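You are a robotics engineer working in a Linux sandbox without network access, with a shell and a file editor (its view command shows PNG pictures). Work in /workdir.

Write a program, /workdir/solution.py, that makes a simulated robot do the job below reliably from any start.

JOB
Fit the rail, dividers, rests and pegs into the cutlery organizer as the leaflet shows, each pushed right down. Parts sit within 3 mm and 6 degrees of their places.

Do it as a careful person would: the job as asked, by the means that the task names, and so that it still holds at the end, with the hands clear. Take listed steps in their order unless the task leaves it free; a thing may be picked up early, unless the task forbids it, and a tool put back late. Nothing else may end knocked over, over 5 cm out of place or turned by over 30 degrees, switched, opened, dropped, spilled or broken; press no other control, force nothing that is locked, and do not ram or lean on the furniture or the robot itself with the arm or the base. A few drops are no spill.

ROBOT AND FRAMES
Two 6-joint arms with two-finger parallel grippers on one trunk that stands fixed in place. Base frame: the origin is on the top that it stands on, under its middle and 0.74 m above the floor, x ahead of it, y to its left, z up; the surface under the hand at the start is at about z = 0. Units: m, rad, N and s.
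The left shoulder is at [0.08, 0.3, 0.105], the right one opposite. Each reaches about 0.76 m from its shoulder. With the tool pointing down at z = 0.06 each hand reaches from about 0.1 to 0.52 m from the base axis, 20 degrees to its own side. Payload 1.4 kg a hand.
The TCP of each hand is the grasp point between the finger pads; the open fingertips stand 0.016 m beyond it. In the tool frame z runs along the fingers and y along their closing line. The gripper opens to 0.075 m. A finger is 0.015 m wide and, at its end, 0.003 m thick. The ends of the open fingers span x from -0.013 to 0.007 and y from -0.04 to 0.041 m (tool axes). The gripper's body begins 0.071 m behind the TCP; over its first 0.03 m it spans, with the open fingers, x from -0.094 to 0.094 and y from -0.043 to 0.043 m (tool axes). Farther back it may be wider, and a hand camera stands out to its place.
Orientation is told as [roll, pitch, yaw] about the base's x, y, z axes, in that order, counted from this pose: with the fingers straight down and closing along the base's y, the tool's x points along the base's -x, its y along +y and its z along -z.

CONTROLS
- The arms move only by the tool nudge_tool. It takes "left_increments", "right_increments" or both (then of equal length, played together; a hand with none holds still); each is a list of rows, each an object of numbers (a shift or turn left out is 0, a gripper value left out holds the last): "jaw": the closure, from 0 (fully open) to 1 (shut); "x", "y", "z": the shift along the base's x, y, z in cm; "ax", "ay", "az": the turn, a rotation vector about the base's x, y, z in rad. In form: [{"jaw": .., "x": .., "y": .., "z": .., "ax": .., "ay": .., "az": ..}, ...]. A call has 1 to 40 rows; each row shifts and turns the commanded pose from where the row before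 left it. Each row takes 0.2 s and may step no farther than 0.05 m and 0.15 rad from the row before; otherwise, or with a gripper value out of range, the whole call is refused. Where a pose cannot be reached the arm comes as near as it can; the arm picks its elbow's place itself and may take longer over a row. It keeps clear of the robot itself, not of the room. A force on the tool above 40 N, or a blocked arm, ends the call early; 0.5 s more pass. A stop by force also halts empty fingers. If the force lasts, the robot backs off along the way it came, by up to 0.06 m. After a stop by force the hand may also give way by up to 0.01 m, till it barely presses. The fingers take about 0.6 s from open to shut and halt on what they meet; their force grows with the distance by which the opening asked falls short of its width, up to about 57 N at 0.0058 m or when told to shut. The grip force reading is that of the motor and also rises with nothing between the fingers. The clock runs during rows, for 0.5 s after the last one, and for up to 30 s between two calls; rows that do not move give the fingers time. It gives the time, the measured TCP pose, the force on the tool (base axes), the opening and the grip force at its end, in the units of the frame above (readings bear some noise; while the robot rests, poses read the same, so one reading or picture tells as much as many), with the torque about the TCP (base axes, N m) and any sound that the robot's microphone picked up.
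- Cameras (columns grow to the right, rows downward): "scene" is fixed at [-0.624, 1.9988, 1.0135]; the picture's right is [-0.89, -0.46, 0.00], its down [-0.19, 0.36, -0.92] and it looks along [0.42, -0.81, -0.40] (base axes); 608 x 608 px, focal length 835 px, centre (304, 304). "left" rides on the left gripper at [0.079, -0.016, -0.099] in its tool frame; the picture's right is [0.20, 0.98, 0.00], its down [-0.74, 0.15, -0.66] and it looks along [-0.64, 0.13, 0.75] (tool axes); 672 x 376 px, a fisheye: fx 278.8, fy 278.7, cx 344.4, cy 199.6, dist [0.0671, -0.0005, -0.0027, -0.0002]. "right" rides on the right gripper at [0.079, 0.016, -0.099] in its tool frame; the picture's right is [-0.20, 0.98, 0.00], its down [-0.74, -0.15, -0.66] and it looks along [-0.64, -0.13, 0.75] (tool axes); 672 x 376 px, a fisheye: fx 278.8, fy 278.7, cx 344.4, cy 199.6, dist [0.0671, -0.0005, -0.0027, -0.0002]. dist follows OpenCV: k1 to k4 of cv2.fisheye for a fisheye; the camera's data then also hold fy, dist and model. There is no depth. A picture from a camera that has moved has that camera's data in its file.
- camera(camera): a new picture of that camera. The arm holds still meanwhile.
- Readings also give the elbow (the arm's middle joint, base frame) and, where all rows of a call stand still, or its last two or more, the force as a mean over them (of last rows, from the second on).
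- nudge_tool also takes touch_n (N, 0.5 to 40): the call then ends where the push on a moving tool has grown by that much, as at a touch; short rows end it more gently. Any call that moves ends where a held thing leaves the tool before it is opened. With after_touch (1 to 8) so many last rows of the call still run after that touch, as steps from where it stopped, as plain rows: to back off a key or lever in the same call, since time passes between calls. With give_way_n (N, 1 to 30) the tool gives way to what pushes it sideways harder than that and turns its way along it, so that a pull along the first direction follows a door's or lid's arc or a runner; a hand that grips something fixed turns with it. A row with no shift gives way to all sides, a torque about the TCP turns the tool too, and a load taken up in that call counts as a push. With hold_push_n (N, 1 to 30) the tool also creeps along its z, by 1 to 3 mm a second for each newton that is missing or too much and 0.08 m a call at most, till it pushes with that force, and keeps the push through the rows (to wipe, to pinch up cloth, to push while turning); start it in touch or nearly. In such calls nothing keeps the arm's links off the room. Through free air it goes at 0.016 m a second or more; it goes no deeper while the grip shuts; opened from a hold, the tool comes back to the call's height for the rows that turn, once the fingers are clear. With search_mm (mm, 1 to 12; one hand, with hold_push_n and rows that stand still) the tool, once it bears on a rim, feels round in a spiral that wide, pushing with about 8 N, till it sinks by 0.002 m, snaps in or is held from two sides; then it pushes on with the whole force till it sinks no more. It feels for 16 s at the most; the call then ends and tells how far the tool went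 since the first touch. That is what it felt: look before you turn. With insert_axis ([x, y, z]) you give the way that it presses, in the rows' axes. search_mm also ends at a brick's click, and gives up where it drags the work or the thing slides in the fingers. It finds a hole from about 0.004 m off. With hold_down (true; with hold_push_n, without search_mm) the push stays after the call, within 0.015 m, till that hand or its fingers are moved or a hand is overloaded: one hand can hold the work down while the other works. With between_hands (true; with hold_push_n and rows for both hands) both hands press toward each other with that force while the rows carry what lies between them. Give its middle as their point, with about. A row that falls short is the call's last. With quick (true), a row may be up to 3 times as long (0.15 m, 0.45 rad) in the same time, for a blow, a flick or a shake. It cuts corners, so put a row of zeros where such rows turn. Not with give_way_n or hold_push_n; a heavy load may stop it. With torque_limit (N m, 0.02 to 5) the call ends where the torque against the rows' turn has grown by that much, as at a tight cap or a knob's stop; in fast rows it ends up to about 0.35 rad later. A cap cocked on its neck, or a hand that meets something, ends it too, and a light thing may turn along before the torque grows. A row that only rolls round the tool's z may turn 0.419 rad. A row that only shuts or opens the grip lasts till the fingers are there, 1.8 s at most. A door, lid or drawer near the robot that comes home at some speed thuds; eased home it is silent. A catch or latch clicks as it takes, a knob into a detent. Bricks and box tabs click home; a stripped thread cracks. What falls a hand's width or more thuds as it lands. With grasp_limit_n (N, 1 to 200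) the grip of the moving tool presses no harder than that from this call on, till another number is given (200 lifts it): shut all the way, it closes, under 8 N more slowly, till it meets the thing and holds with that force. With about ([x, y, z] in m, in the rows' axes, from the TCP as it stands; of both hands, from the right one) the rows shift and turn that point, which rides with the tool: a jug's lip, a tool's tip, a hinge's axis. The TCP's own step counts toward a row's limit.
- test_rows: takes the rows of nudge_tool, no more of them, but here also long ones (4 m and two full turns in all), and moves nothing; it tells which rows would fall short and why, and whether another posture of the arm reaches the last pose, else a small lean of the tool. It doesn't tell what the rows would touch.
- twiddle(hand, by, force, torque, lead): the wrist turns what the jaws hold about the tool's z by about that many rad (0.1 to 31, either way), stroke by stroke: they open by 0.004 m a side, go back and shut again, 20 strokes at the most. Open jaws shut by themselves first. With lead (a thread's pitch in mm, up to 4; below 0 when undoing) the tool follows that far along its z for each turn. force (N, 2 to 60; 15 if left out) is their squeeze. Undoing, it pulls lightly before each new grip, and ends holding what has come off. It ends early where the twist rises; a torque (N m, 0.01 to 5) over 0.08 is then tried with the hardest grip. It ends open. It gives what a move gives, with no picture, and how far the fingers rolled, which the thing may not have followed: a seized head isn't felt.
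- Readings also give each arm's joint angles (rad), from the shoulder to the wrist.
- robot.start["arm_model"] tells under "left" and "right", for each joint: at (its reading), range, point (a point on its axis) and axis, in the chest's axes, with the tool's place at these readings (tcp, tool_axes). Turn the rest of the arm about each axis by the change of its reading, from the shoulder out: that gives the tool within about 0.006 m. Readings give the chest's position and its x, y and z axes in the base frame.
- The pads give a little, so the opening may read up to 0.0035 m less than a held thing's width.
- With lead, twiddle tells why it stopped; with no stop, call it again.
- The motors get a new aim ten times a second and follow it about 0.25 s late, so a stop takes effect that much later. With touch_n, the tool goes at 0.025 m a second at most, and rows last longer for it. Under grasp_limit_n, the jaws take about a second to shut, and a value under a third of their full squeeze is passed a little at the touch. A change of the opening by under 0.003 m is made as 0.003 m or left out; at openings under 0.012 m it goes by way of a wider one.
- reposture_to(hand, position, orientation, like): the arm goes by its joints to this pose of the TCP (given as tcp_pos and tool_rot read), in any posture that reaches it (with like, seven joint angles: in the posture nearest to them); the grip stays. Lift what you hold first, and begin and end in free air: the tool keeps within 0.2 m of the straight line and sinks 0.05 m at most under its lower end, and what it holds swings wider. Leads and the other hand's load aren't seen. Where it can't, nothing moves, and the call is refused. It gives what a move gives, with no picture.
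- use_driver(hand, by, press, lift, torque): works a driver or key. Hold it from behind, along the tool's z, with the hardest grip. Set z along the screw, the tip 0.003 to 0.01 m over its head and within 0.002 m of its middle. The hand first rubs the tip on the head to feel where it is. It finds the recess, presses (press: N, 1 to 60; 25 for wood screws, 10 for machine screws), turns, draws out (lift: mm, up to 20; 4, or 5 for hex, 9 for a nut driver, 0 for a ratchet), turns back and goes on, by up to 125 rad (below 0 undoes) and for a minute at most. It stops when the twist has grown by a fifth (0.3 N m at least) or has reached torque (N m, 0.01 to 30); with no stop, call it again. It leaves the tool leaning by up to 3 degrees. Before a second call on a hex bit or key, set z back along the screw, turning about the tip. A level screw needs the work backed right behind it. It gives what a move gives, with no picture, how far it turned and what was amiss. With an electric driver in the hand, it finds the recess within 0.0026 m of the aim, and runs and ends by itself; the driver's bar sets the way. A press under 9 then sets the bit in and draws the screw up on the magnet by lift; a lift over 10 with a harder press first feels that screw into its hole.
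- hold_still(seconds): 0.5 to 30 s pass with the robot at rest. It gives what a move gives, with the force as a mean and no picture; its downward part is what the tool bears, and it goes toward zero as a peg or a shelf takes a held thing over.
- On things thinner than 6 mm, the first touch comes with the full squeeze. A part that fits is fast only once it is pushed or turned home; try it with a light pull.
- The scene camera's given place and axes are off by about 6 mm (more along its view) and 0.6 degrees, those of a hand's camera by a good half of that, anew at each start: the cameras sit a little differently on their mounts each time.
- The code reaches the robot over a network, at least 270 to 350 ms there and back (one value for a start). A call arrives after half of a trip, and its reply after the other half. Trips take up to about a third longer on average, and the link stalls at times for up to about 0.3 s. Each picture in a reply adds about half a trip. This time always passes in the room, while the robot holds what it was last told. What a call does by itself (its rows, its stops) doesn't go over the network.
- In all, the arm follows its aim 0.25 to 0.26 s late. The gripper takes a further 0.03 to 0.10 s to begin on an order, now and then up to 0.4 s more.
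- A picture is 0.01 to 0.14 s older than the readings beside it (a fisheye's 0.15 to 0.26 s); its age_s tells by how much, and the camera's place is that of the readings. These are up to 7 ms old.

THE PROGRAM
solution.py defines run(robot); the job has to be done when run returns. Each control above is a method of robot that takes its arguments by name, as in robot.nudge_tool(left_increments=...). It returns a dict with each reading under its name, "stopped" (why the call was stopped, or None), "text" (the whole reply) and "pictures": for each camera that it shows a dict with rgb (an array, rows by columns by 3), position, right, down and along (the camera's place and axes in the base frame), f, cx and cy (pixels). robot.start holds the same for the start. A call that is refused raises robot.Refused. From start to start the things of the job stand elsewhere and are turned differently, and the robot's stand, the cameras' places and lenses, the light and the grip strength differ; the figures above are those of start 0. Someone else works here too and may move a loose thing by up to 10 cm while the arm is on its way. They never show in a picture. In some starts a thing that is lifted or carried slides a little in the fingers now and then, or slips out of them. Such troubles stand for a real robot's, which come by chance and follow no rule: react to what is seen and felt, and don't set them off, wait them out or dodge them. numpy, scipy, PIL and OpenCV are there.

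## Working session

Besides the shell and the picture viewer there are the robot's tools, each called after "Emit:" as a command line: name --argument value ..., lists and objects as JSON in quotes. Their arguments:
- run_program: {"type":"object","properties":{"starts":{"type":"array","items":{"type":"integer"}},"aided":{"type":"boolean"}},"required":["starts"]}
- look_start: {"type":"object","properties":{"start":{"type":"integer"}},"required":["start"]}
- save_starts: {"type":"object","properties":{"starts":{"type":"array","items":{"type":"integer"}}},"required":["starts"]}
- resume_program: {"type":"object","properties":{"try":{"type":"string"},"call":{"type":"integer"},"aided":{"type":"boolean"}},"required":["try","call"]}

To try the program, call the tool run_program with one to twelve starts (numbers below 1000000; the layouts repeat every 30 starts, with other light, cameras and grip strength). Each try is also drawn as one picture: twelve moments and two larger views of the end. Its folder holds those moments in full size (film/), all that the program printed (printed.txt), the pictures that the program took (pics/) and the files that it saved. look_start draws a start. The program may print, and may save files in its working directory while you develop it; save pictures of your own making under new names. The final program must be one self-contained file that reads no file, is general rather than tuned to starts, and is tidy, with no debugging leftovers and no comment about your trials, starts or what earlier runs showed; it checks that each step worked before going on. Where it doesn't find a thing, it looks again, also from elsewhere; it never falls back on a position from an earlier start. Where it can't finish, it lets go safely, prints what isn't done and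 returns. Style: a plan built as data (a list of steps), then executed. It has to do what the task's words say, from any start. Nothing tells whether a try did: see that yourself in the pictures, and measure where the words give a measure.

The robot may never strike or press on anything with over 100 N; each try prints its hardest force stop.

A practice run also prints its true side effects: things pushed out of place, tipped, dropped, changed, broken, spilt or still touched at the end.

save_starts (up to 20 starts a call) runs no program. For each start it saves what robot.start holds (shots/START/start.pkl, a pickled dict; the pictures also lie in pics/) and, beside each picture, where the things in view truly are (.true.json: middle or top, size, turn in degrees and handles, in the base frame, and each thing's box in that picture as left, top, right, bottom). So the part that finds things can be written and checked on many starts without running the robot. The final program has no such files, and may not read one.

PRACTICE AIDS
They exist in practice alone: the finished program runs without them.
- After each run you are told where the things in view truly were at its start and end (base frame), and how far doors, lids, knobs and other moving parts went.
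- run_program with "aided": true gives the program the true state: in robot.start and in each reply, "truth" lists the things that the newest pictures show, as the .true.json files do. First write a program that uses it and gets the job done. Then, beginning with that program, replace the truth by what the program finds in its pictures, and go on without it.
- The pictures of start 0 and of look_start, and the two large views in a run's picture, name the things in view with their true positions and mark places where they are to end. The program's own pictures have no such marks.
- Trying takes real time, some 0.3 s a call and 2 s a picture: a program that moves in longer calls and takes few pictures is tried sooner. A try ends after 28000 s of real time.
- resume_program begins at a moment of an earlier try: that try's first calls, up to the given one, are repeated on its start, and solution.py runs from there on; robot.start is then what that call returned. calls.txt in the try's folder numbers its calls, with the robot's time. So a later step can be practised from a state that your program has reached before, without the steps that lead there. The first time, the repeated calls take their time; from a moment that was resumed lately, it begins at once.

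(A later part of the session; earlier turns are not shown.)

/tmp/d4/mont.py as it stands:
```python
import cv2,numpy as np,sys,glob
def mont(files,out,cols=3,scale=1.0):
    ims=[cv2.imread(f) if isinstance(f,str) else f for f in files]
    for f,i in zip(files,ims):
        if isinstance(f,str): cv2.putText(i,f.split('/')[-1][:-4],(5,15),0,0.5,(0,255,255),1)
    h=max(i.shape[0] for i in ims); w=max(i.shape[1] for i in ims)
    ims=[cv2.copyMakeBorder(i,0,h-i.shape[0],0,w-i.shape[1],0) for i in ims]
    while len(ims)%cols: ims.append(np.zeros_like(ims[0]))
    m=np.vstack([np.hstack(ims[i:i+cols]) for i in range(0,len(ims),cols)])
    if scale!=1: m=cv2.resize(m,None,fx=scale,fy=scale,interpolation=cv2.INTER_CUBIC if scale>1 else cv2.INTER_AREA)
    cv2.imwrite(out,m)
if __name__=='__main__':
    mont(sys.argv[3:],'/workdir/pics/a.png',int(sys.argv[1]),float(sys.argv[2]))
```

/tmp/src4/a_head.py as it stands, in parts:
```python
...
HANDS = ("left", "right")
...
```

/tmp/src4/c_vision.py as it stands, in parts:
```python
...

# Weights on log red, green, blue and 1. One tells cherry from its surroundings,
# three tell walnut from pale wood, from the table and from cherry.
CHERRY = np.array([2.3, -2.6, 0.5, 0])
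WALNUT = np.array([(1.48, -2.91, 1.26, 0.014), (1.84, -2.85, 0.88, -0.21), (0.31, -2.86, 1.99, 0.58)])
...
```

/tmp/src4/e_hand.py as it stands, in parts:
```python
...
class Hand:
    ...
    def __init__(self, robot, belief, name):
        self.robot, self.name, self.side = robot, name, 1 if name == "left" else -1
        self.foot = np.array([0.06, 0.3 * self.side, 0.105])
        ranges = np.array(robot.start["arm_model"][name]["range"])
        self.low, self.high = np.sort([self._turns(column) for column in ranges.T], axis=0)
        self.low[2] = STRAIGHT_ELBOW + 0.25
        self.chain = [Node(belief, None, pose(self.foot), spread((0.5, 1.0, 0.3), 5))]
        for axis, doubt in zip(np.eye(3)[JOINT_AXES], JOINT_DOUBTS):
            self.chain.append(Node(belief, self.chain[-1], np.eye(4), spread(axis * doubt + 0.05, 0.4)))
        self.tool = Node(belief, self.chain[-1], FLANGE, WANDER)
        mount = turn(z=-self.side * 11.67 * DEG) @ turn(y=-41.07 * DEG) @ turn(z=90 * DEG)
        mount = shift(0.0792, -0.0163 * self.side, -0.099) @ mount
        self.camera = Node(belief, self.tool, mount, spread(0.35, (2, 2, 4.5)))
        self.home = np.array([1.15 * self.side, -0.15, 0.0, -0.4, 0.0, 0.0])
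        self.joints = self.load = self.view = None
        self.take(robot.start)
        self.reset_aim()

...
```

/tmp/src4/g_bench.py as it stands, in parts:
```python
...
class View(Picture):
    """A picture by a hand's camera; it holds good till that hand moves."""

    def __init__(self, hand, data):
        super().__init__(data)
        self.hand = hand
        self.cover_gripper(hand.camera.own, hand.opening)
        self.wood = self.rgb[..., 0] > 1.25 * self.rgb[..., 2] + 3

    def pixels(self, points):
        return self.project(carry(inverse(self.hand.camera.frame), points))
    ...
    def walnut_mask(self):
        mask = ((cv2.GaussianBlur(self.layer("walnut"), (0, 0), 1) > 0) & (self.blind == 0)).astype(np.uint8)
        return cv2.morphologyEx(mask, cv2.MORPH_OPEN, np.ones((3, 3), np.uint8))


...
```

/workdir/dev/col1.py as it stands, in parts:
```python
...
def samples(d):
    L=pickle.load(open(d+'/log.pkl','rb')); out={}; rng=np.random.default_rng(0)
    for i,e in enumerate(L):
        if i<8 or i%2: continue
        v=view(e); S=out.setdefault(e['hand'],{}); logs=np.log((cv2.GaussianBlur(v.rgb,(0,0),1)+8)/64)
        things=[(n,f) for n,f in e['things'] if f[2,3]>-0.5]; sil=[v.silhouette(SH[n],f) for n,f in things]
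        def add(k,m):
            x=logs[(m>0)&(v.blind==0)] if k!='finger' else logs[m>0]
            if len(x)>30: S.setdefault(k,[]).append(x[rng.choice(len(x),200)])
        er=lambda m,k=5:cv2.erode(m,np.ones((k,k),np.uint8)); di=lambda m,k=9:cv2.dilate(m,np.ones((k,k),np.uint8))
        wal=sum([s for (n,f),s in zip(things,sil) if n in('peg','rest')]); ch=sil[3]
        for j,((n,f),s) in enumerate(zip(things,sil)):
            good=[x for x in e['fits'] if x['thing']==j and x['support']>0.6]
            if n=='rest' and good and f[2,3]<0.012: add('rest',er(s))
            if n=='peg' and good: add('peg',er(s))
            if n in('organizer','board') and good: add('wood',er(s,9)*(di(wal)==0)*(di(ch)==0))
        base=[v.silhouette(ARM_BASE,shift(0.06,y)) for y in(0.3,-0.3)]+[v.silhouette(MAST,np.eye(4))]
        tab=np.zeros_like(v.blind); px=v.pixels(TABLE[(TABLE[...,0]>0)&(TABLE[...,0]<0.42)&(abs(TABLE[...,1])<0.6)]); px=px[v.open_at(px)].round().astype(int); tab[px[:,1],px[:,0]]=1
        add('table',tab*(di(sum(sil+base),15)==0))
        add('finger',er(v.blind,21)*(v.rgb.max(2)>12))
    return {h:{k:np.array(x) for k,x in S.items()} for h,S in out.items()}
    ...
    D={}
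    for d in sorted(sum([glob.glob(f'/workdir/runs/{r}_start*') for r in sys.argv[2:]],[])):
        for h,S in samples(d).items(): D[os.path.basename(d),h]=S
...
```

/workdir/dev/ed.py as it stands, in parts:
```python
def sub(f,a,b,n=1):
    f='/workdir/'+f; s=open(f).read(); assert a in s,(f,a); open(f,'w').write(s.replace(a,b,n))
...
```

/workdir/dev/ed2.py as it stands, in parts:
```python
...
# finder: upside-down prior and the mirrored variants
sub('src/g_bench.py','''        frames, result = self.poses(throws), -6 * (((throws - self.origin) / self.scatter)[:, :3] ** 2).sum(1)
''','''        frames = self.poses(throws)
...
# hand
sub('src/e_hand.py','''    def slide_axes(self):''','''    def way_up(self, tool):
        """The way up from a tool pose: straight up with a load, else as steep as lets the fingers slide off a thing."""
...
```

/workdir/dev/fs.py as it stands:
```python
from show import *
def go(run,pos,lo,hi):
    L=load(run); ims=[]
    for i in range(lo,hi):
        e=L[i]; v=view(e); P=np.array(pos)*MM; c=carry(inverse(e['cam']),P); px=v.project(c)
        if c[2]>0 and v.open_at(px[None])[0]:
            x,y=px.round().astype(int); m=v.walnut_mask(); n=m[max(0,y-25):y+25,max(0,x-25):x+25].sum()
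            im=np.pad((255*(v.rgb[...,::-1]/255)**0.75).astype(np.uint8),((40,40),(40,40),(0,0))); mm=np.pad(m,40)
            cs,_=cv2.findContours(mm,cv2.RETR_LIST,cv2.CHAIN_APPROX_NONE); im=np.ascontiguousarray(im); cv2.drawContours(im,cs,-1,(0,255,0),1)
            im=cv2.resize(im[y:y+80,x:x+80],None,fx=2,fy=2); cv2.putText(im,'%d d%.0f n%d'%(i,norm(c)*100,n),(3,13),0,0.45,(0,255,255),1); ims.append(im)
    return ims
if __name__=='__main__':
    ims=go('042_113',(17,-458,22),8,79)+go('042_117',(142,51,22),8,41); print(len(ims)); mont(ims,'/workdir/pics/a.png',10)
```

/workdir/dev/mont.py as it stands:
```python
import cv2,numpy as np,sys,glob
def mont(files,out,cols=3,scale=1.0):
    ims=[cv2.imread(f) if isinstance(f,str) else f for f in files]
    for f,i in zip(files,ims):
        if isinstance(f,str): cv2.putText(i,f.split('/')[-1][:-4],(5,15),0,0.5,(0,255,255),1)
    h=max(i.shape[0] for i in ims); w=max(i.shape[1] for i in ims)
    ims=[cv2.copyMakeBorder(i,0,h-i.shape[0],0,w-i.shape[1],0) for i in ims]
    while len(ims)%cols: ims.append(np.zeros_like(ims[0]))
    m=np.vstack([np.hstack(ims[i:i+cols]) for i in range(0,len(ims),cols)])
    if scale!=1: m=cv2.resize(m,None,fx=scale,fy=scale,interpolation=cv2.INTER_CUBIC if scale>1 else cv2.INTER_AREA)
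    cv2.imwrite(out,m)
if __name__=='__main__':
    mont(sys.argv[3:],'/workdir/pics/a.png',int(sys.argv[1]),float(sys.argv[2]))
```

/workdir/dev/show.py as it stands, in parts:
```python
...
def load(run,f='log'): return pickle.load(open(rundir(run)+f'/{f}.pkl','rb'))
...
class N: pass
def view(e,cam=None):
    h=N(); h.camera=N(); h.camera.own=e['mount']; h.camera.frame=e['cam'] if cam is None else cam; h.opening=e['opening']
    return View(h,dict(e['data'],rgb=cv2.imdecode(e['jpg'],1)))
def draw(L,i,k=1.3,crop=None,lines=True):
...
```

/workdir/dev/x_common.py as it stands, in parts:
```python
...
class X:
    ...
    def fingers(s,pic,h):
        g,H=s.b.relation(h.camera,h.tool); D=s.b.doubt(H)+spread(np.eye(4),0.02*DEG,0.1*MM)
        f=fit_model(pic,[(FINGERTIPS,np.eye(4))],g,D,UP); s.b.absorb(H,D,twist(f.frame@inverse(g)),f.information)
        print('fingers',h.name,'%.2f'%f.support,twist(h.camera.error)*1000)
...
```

```bash
cd /workdir/dev && sed -i "s/things=\[(n,f) for n,f in e\['things'\] if f\[2,3\]>-0.5\]; sil=\[v.silhouette(SH\[n\],f) for n,f in things\]/things=e['things']; sil=[v.silhouette(SH[n],f)*np.uint8(f[2,3]>-0.5) for n,f in things]/; s#for d in sorted(sum(\[glob.glob(f'/workdir/runs/{r}_start\*') for r in sys.argv\[2:\]\],\[\])):#for d in [os.path.dirname(x) for x in sorted(sum([glob.glob(f'/workdir/runs/{r}_start*/log.pkl') for r in sys.argv[2:]],[]))]:#" col1.py; ls ../runs/*/log.pkl | sed 's/_start.*//' | uniq -c | tr '\n' ' '; df -h /workdir | tail -1; (python3 col1.py /tmp/col_a.pkl 042 & python3 col1.py /tmp/col_b.pkl 041 031 032 030; wait); python3 - <<'EOF'
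from lib import *
D=pickle.load(open('/tmp/col_a.pkl','rb'))
np.set_printoptions(precision=2)
ch=lambda x:np.median(np.stack([x[...,0]-x[...,1],x[...,2]-x[...,1]],-1).reshape(-1,2),0)
for k,S in D.items():
    if 'rest' in S and 'table' in S:
        r=S['rest'].reshape(-1,3); w=np.c_[r,np.ones(len(r))]@WALNUT.T
        print(k[0][-3:],k[1][0],'rest',ch(S['rest']),'wood',ch(S['wood']),'table',ch(S['table']),'finger',ch(S['finger']),'W',np.median(w,0),'hit %.2f'%(w.min(1)>0).mean())
EOF
```

```text
      1 ../runs/004       2 ../runs/005       1 ../runs/006       1 ../runs/007       1 ../runs/008       1 ../runs/009       2 ../runs/010       1 ../runs/011       1 ../runs/012       3 ../runs/013       4 ../runs/017       8 ../runs/018       2 ../runs/020       6 ../runs/021      12 ../runs/023       4 ../runs/024       4 ../runs/025      12 ../runs/026      12 ../runs/028      12 ../runs/029       8 ../runs/030       8 ../runs/031       6 ../runs/032       3 ../runs/035       6 ../runs/041      12 ../runs/042 /dev/vda        252G   17G   65G  21% /
106 r rest [ 0.21 -0.12] wood [ 0.17 -0.3 ] table [-0.16  0.1 ] finger [ 0.01 -0.01] W [0.16 0.07 0.39] hit 0.81
106 l rest [ 0.27 -0.19] wood [ 0.2  -0.34] table [-0.17  0.09] finger [ 0.04 -0.05] W [0.25 0.18 0.51] hit 0.98
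112 r rest [ 0.23 -0.2 ] wood [ 0.19 -0.39] table [-0.17  0.04] finger [ 0.02 -0.08] W [0.12 0.05 0.33] hit 0.82
112 l rest [ 0.3  -0.24] wood [ 0.27 -0.42] table [-0.11  0.02] finger [ 0.1  -0.12] W [0.26 0.21 0.56] hit 0.98
113 r rest [ 0.19 -0.13] wood [ 0.13 -0.31] table [-0.22  0.12] finger [-0.04  0.  ] W [0.14 0.03 0.48] hit 0.62
114 l rest [ 0.23 -0.19] wood [ 0.21 -0.39] table [-0.13  0.  ] finger [ 0.06 -0.1 ] W [0.13 0.05 0.33] hit 0.84
114 r rest [ 0.24 -0.17] wood [ 0.17 -0.34] table [-0.15  0.06] finger [ 0.   -0.03] W [0.19 0.1  0.47] hit 0.92
115 r rest [ 0.32 -0.23] wood [ 0.24 -0.38] table [-0.12  0.05] finger [ 0.09 -0.09] W [0.24 0.21 0.38] hit 0.99
115 l rest [ 0.29 -0.26] wood [ 0.24 -0.41] table [-0.14  0.04] finger [ 0.08 -0.1 ] W [0.17 0.14 0.29] hit 0.69
116 r rest [ 0.2  -0.17] wood [ 0.15 -0.36] table [-0.18  0.06] finger [-0.01 -0.05] W [0.1  0.01 0.31] hit 0.54
116 l rest [ 0.24 -0.2 ] wood [ 0.17 -0.39] table [-0.2   0.06] finger [ 0.01 -0.09] W [0.18 0.1  0.48] hit 0.94
117 l rest [ 0.17 -0.15] wood [ 0.15 -0.37] table [-0.22  0.08] finger [-0.02 -0.06] W [0.14 0.02 0.61] hit 0.64
117 r rest [ 0.2  -0.16] wood [ 0.15 -0.36] table [-0.2   0.07] finger [-0.01 -0.03] W [0.25 0.12 0.82] hit 0.92
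118 r rest [ 0.21 -0.11] wood [ 0.19 -0.33] table [-0.13  0.05] finger [ 0.02 -0.02] W [0.22 0.11 0.59] hit 0.95
118 l rest [ 0.26 -0.13] wood [ 0.22 -0.36] table [-0.14  0.05] finger [ 0.06 -0.06] W [0.27 0.17 0.55] hit 0.99
119 r rest [ 0.22 -0.17] wood [ 0.18 -0.36] table [-0.17  0.07] finger [ 0.01 -0.06] W [0.15 0.06 0.4 ] hit 0.91
120 r rest [ 0.25 -0.18] wood [ 0.21 -0.38] table [-0.11  0.03] finger [ 0.05 -0.07] W [0.21 0.14 0.43] hit 0.90
120 l rest [ 0.29 -0.19] wood [ 0.23 -0.38] table [-0.13  0.06] finger [ 0.06 -0.06] W [0.26 0.2  0.47] hit 1.00
121 l rest [ 0.24 -0.19] wood [ 0.2  -0.39] table [-0.17  0.06] finger [ 0.02 -0.07] W [0.22 0.14 0.56] hit 0.96
121 r rest [ 0.2  -0.11] wood [ 0.17 -0.33] table [-0.17  0.09] finger [-0.   -0.01] W [0.23 0.11 0.59] hit 0.81
122 r rest [ 0.26 -0.18] wood [ 0.19 -0.35] table [-0.17  0.09] finger [ 0.03 -0.06] W [0.19 0.12 0.37] hit 0.98
```

```bash
cd /workdir/dev && python3 - <<'EOF'
from lib import *
D=pickle.load(open('/tmp/col_a.pkl','rb')); D.update(pickle.load(open('/tmp/col_b.pkl','rb')))
np.set_printoptions(precision=3)
chs=lambda x:np.median(np.stack([x[...,0]-x[...,1],x[...,2]-x[...,1]],-1),1)
F=np.array([np.median(chs(S['finger']),0) for S in D.values()]); print(len(F),'finger mean',F.mean(0),'sd',F.std(0),F.min(0),F.max(0))
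print('per picture sd',np.mean([chs(S['finger']).std(0) for S in D.values() if len(S['finger'])>5],0), 'level',np.percentile([np.exp(np.median(S['finger'][...,1]))*64-8 for S in D.values()],[0,50,100]))
for k in ('rest','peg','wood','table'):
    A=np.array([[*np.median(chs(S[k]),0),*np.median(chs(S['finger']),0)] for S in D.values() if k in S and len(S[k])>3])
    print(k,len(A),A[:,:2].mean(0),'sd',A[:,:2].std(0),'balanced sd',(A[:,:2]-A[:,2:]).std(0))
m=F.mean(0)
for bal in (0,1):
  for thr in (0,-0.03,-0.06,-0.09,-0.12):
    out=[]
    for k in ('rest','peg','wood','table','finger'):
        r=[]
        for S in D.values():
            if k in S and len(S[k])>3:
                c=np.median(chs(S['finger']),0)-m; x=S[k].reshape(-1,3)-bal*np.array([c[0],0,c[1]])
                r.append(((np.c_[x,np.ones(len(x))]@WALNUT.T).min(1)>thr).mean())
        out.append('%s %s'%(k,np.percentile(r,[0,10,50] if k in('rest','peg') else [50,90,100])))
    print(bal,thr,*out)
EOF
```

```text
78 finger mean [ 0.026 -0.058] sd [0.039 0.043] [-0.071 -0.157] [0.124 0.039]
per picture sd [0.025 0.035] level [29.188 44.419 78.5  ]
rest 10 [ 0.219 -0.16 ] sd [0.026 0.027] balanced sd [0.016 0.02 ]
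peg 23 [ 0.3   -0.299] sd [0.034 0.043] balanced sd [0.02  0.038]
wood 73 [ 0.187 -0.364] sd [0.036 0.041] balanced sd [0.014 0.022]
table 73 [-0.155  0.052] sd [0.058 0.067] balanced sd [0.039 0.046]
0 0 rest [0.541 0.616 0.86 ] peg [0.476 0.692 0.865] wood [0.001 0.009 0.024] table [0.003 0.014 0.034] finger [0.008 0.049 0.202]
0 -0.03 rest [0.746 0.755 0.914] peg [0.558 0.789 0.893] wood [0.002 0.016 0.027] table [0.003 0.018 0.038] finger [0.017 0.106 0.306]
0 -0.06 rest [0.84  0.859 0.938] peg [0.637 0.849 0.924] wood [0.004 0.019 0.042] table [0.004 0.021 0.04 ] finger [0.032 0.187 0.431]
0 -0.09 rest [0.911 0.911 0.97 ] peg [0.704 0.896 0.941] wood [0.008 0.031 0.072] table [0.006 0.026 0.051] finger [0.072 0.316 0.588]
0 -0.12 rest [0.938 0.951 0.986] peg [0.771 0.907 0.954] wood [0.016 0.049 0.103] table [0.009 0.032 0.056] finger [0.148 0.487 0.726]
1 0 rest [0.807 0.827 0.9  ] peg [0.486 0.768 0.85 ] wood [0.001 0.009 0.022] table [0.003 0.015 0.032] finger [0.009 0.022 0.051]
1 -0.03 rest [0.855 0.892 0.937] peg [0.568 0.825 0.894] wood [0.002 0.013 0.024] table [0.003 0.018 0.036] finger [0.016 0.038 0.086]
1 -0.06 rest [0.894 0.909 0.971] peg [0.645 0.873 0.933] wood [0.004 0.017 0.027] table [0.005 0.019 0.039] finger [0.036 0.071 0.146]
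1 -0.09 rest [0.938 0.938 0.982] peg [0.714 0.895 0.945] wood [0.009 0.027 0.046] table [0.008 0.022 0.041] finger [0.076 0.135 0.231]
1 -0.12 rest [0.965 0.973 0.994] peg [0.784 0.905 0.955] wood [0.019 0.045 0.082] table [0.011 0.029 0.049] finger [0.153 0.242 0.349]
```

```bash
cd /workdir/dev && cat > /tmp/e.py <<'EOF'
from ed import *
sub('src/g_bench.py','''    """A picture by a hand's camera; it holds good till that hand moves."""
''','''    """A picture by a hand's camera, its colours balanced by the grey of the fingers; good till that hand moves."""
''')
sub('src/g_bench.py','''        self.wood = self.rgb[..., 0] > 1.25''','''        fingers = self.rgb[(cv2.erode(self.blind, np.ones((21, 21), np.uint8)) > 0) & (self.rgb.max(2) > 12)] + 8
        if len(fingers):
            hand.casts.append(np.median(fingers / fingers[:, 1:2], axis=0))
        self.rgb *= FINGER_GREY / np.median(hand.casts, axis=0)
        self.wood = self.rgb[..., 0] > 1.25''')
sub('src/g_bench.py','''(0, 0), 1) > 0) & (self.blind == 0)).astype(np.uint8)''','''(0, 0), 1) > -0.05) & (self.blind == 0)).astype(np.uint8)''')
sub('src/c_vision.py','''
# Weights on log red''','''FINGER_GREY = np.array([1.026, 1, 0.944], np.float32)

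# Weights on log red''')
sub('src/e_hand.py','''        self.joints = self.load = self.view = None
''','''        self.joints = self.load = self.view = None
        self.casts = [FINGER_GREY]
''')
sub('dev/show.py',"h.opening=e['opening']\n","h.opening=e['opening']; h.casts=[FINGER_GREY] if casts is None else casts\n")
sub('dev/show.py',"def view(e,cam=None):","def view(e,cam=None,casts=None):")
sub('dev/fs.py',"""    for i in range(lo,hi):
        e=L[i]; v=view(e);""","""    casts={h:[FINGER_GREY] for h in HANDS}
    for i in range(hi):
        e=L[i]; v=view(e,None,casts[e['hand']])
        if i<lo: continue
        pass;""")
EOF
PYTHONPATH=. python3 /tmp/e.py; python3 fs.py; grep -n "rgb" trace.py
```

```text
49
22:    LOG.append(dict(hand=h.name,jpg=cv2.imencode('.png',v.rgb.astype(np.uint8))[1],data=dict(f=v.focal[0],fy=v.focal[1],cx=v.centre[0],cy=v.centre[1],dist=v.dist),opening=h.opening,joints=h.joints,truth=STATE['truth'],fits=[],call=STATE['calls'],load=s.things.index(h.load) if h.load else None,**snap(s,h)))
```

View /workdir/pics/a.png

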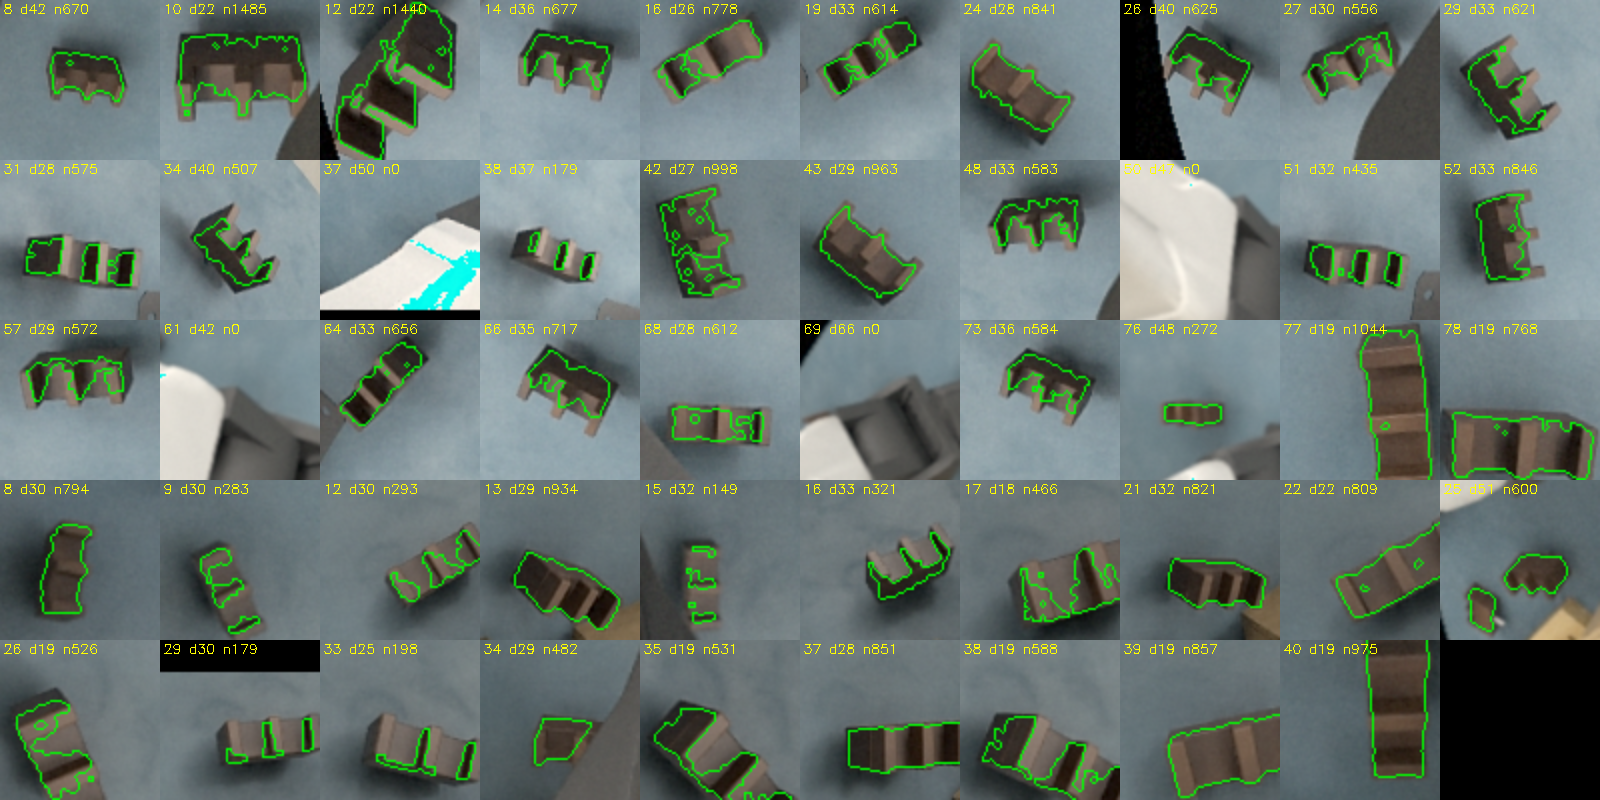

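```bash
cd /workdir; wc -l src/*; awk 'length>120{print FILENAME": "FNR": "length}' src/*.py; sed -n 15,30p dev/trace.py; cat dev/mk.sh
```

```text
   142 src/a_head.py
   182 src/b_shapes.py
   249 src/c_vision.py
    83 src/d_belief.py
   223 src/e_hand.py
   157 src/f_room.py
   612 src/g_bench.py
   273 src/h_plan.py
   373 src/i_job.py
  2294 total
            if o.get('stopped') or 'sound' in o.get('text','') or 'out of reach' in o.get('text',''): say('STOP/SOUND',o.get('stopped'),[l for l in o['text'].split('\n') if not l.startswith(('left_','right_','chest','time'))][:4])
            return o
        return g
def snap(b,h): return dict(mount=h.camera.own,cam=h.camera.frame,things=[(t.name,t.frame) for t in b.things])
_picture=Bench.picture
def picture(s,h,reply=None):
    v=_picture(s,h,reply); STATE['bench']=s
    LOG.append(dict(hand=h.name,jpg=cv2.imencode('.png',v.rgb.astype(np.uint8))[1],data=dict(f=v.focal[0],fy=v.focal[1],cx=v.centre[0],cy=v.centre[1],dist=v.dist),opening=h.opening,joints=h.joints,truth=STATE['truth'],fits=[],call=STATE['calls'],load=s.things.index(h.load) if h.load else None,**snap(s,h)))
    v.entry=LOG[-1]; return v
Bench.picture=picture
_fit=Bench.fit
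def fit(s,v,t,upset=0,lead=np.eye(4)):
    f=_fit(s,v,t,upset,lead); f.view=v; f.guess=s.belief.relation(v.hand.camera,t)[0]
    v.entry['fits'].append(dict(thing=s.things.index(t),guess=f.guess,frame=f.frame,doubt=f.news[1],support=f.support,count=f.count,cost=f.cost,wide=np.ndim(upset)>0,parents=[s.things.index(u.parent) if u.parent in s.things else None for u in s.things],**snap(s,v.hand))); return f
Bench.fit=fit
_accept=Bench.accept
#!/bin/bash
# usage: dev/mk.sh [experiment.py]
cd /workdir; cat src/*.py $1 > solution.py; python3 -m py_compile solution.py && wc -l solution.py
```

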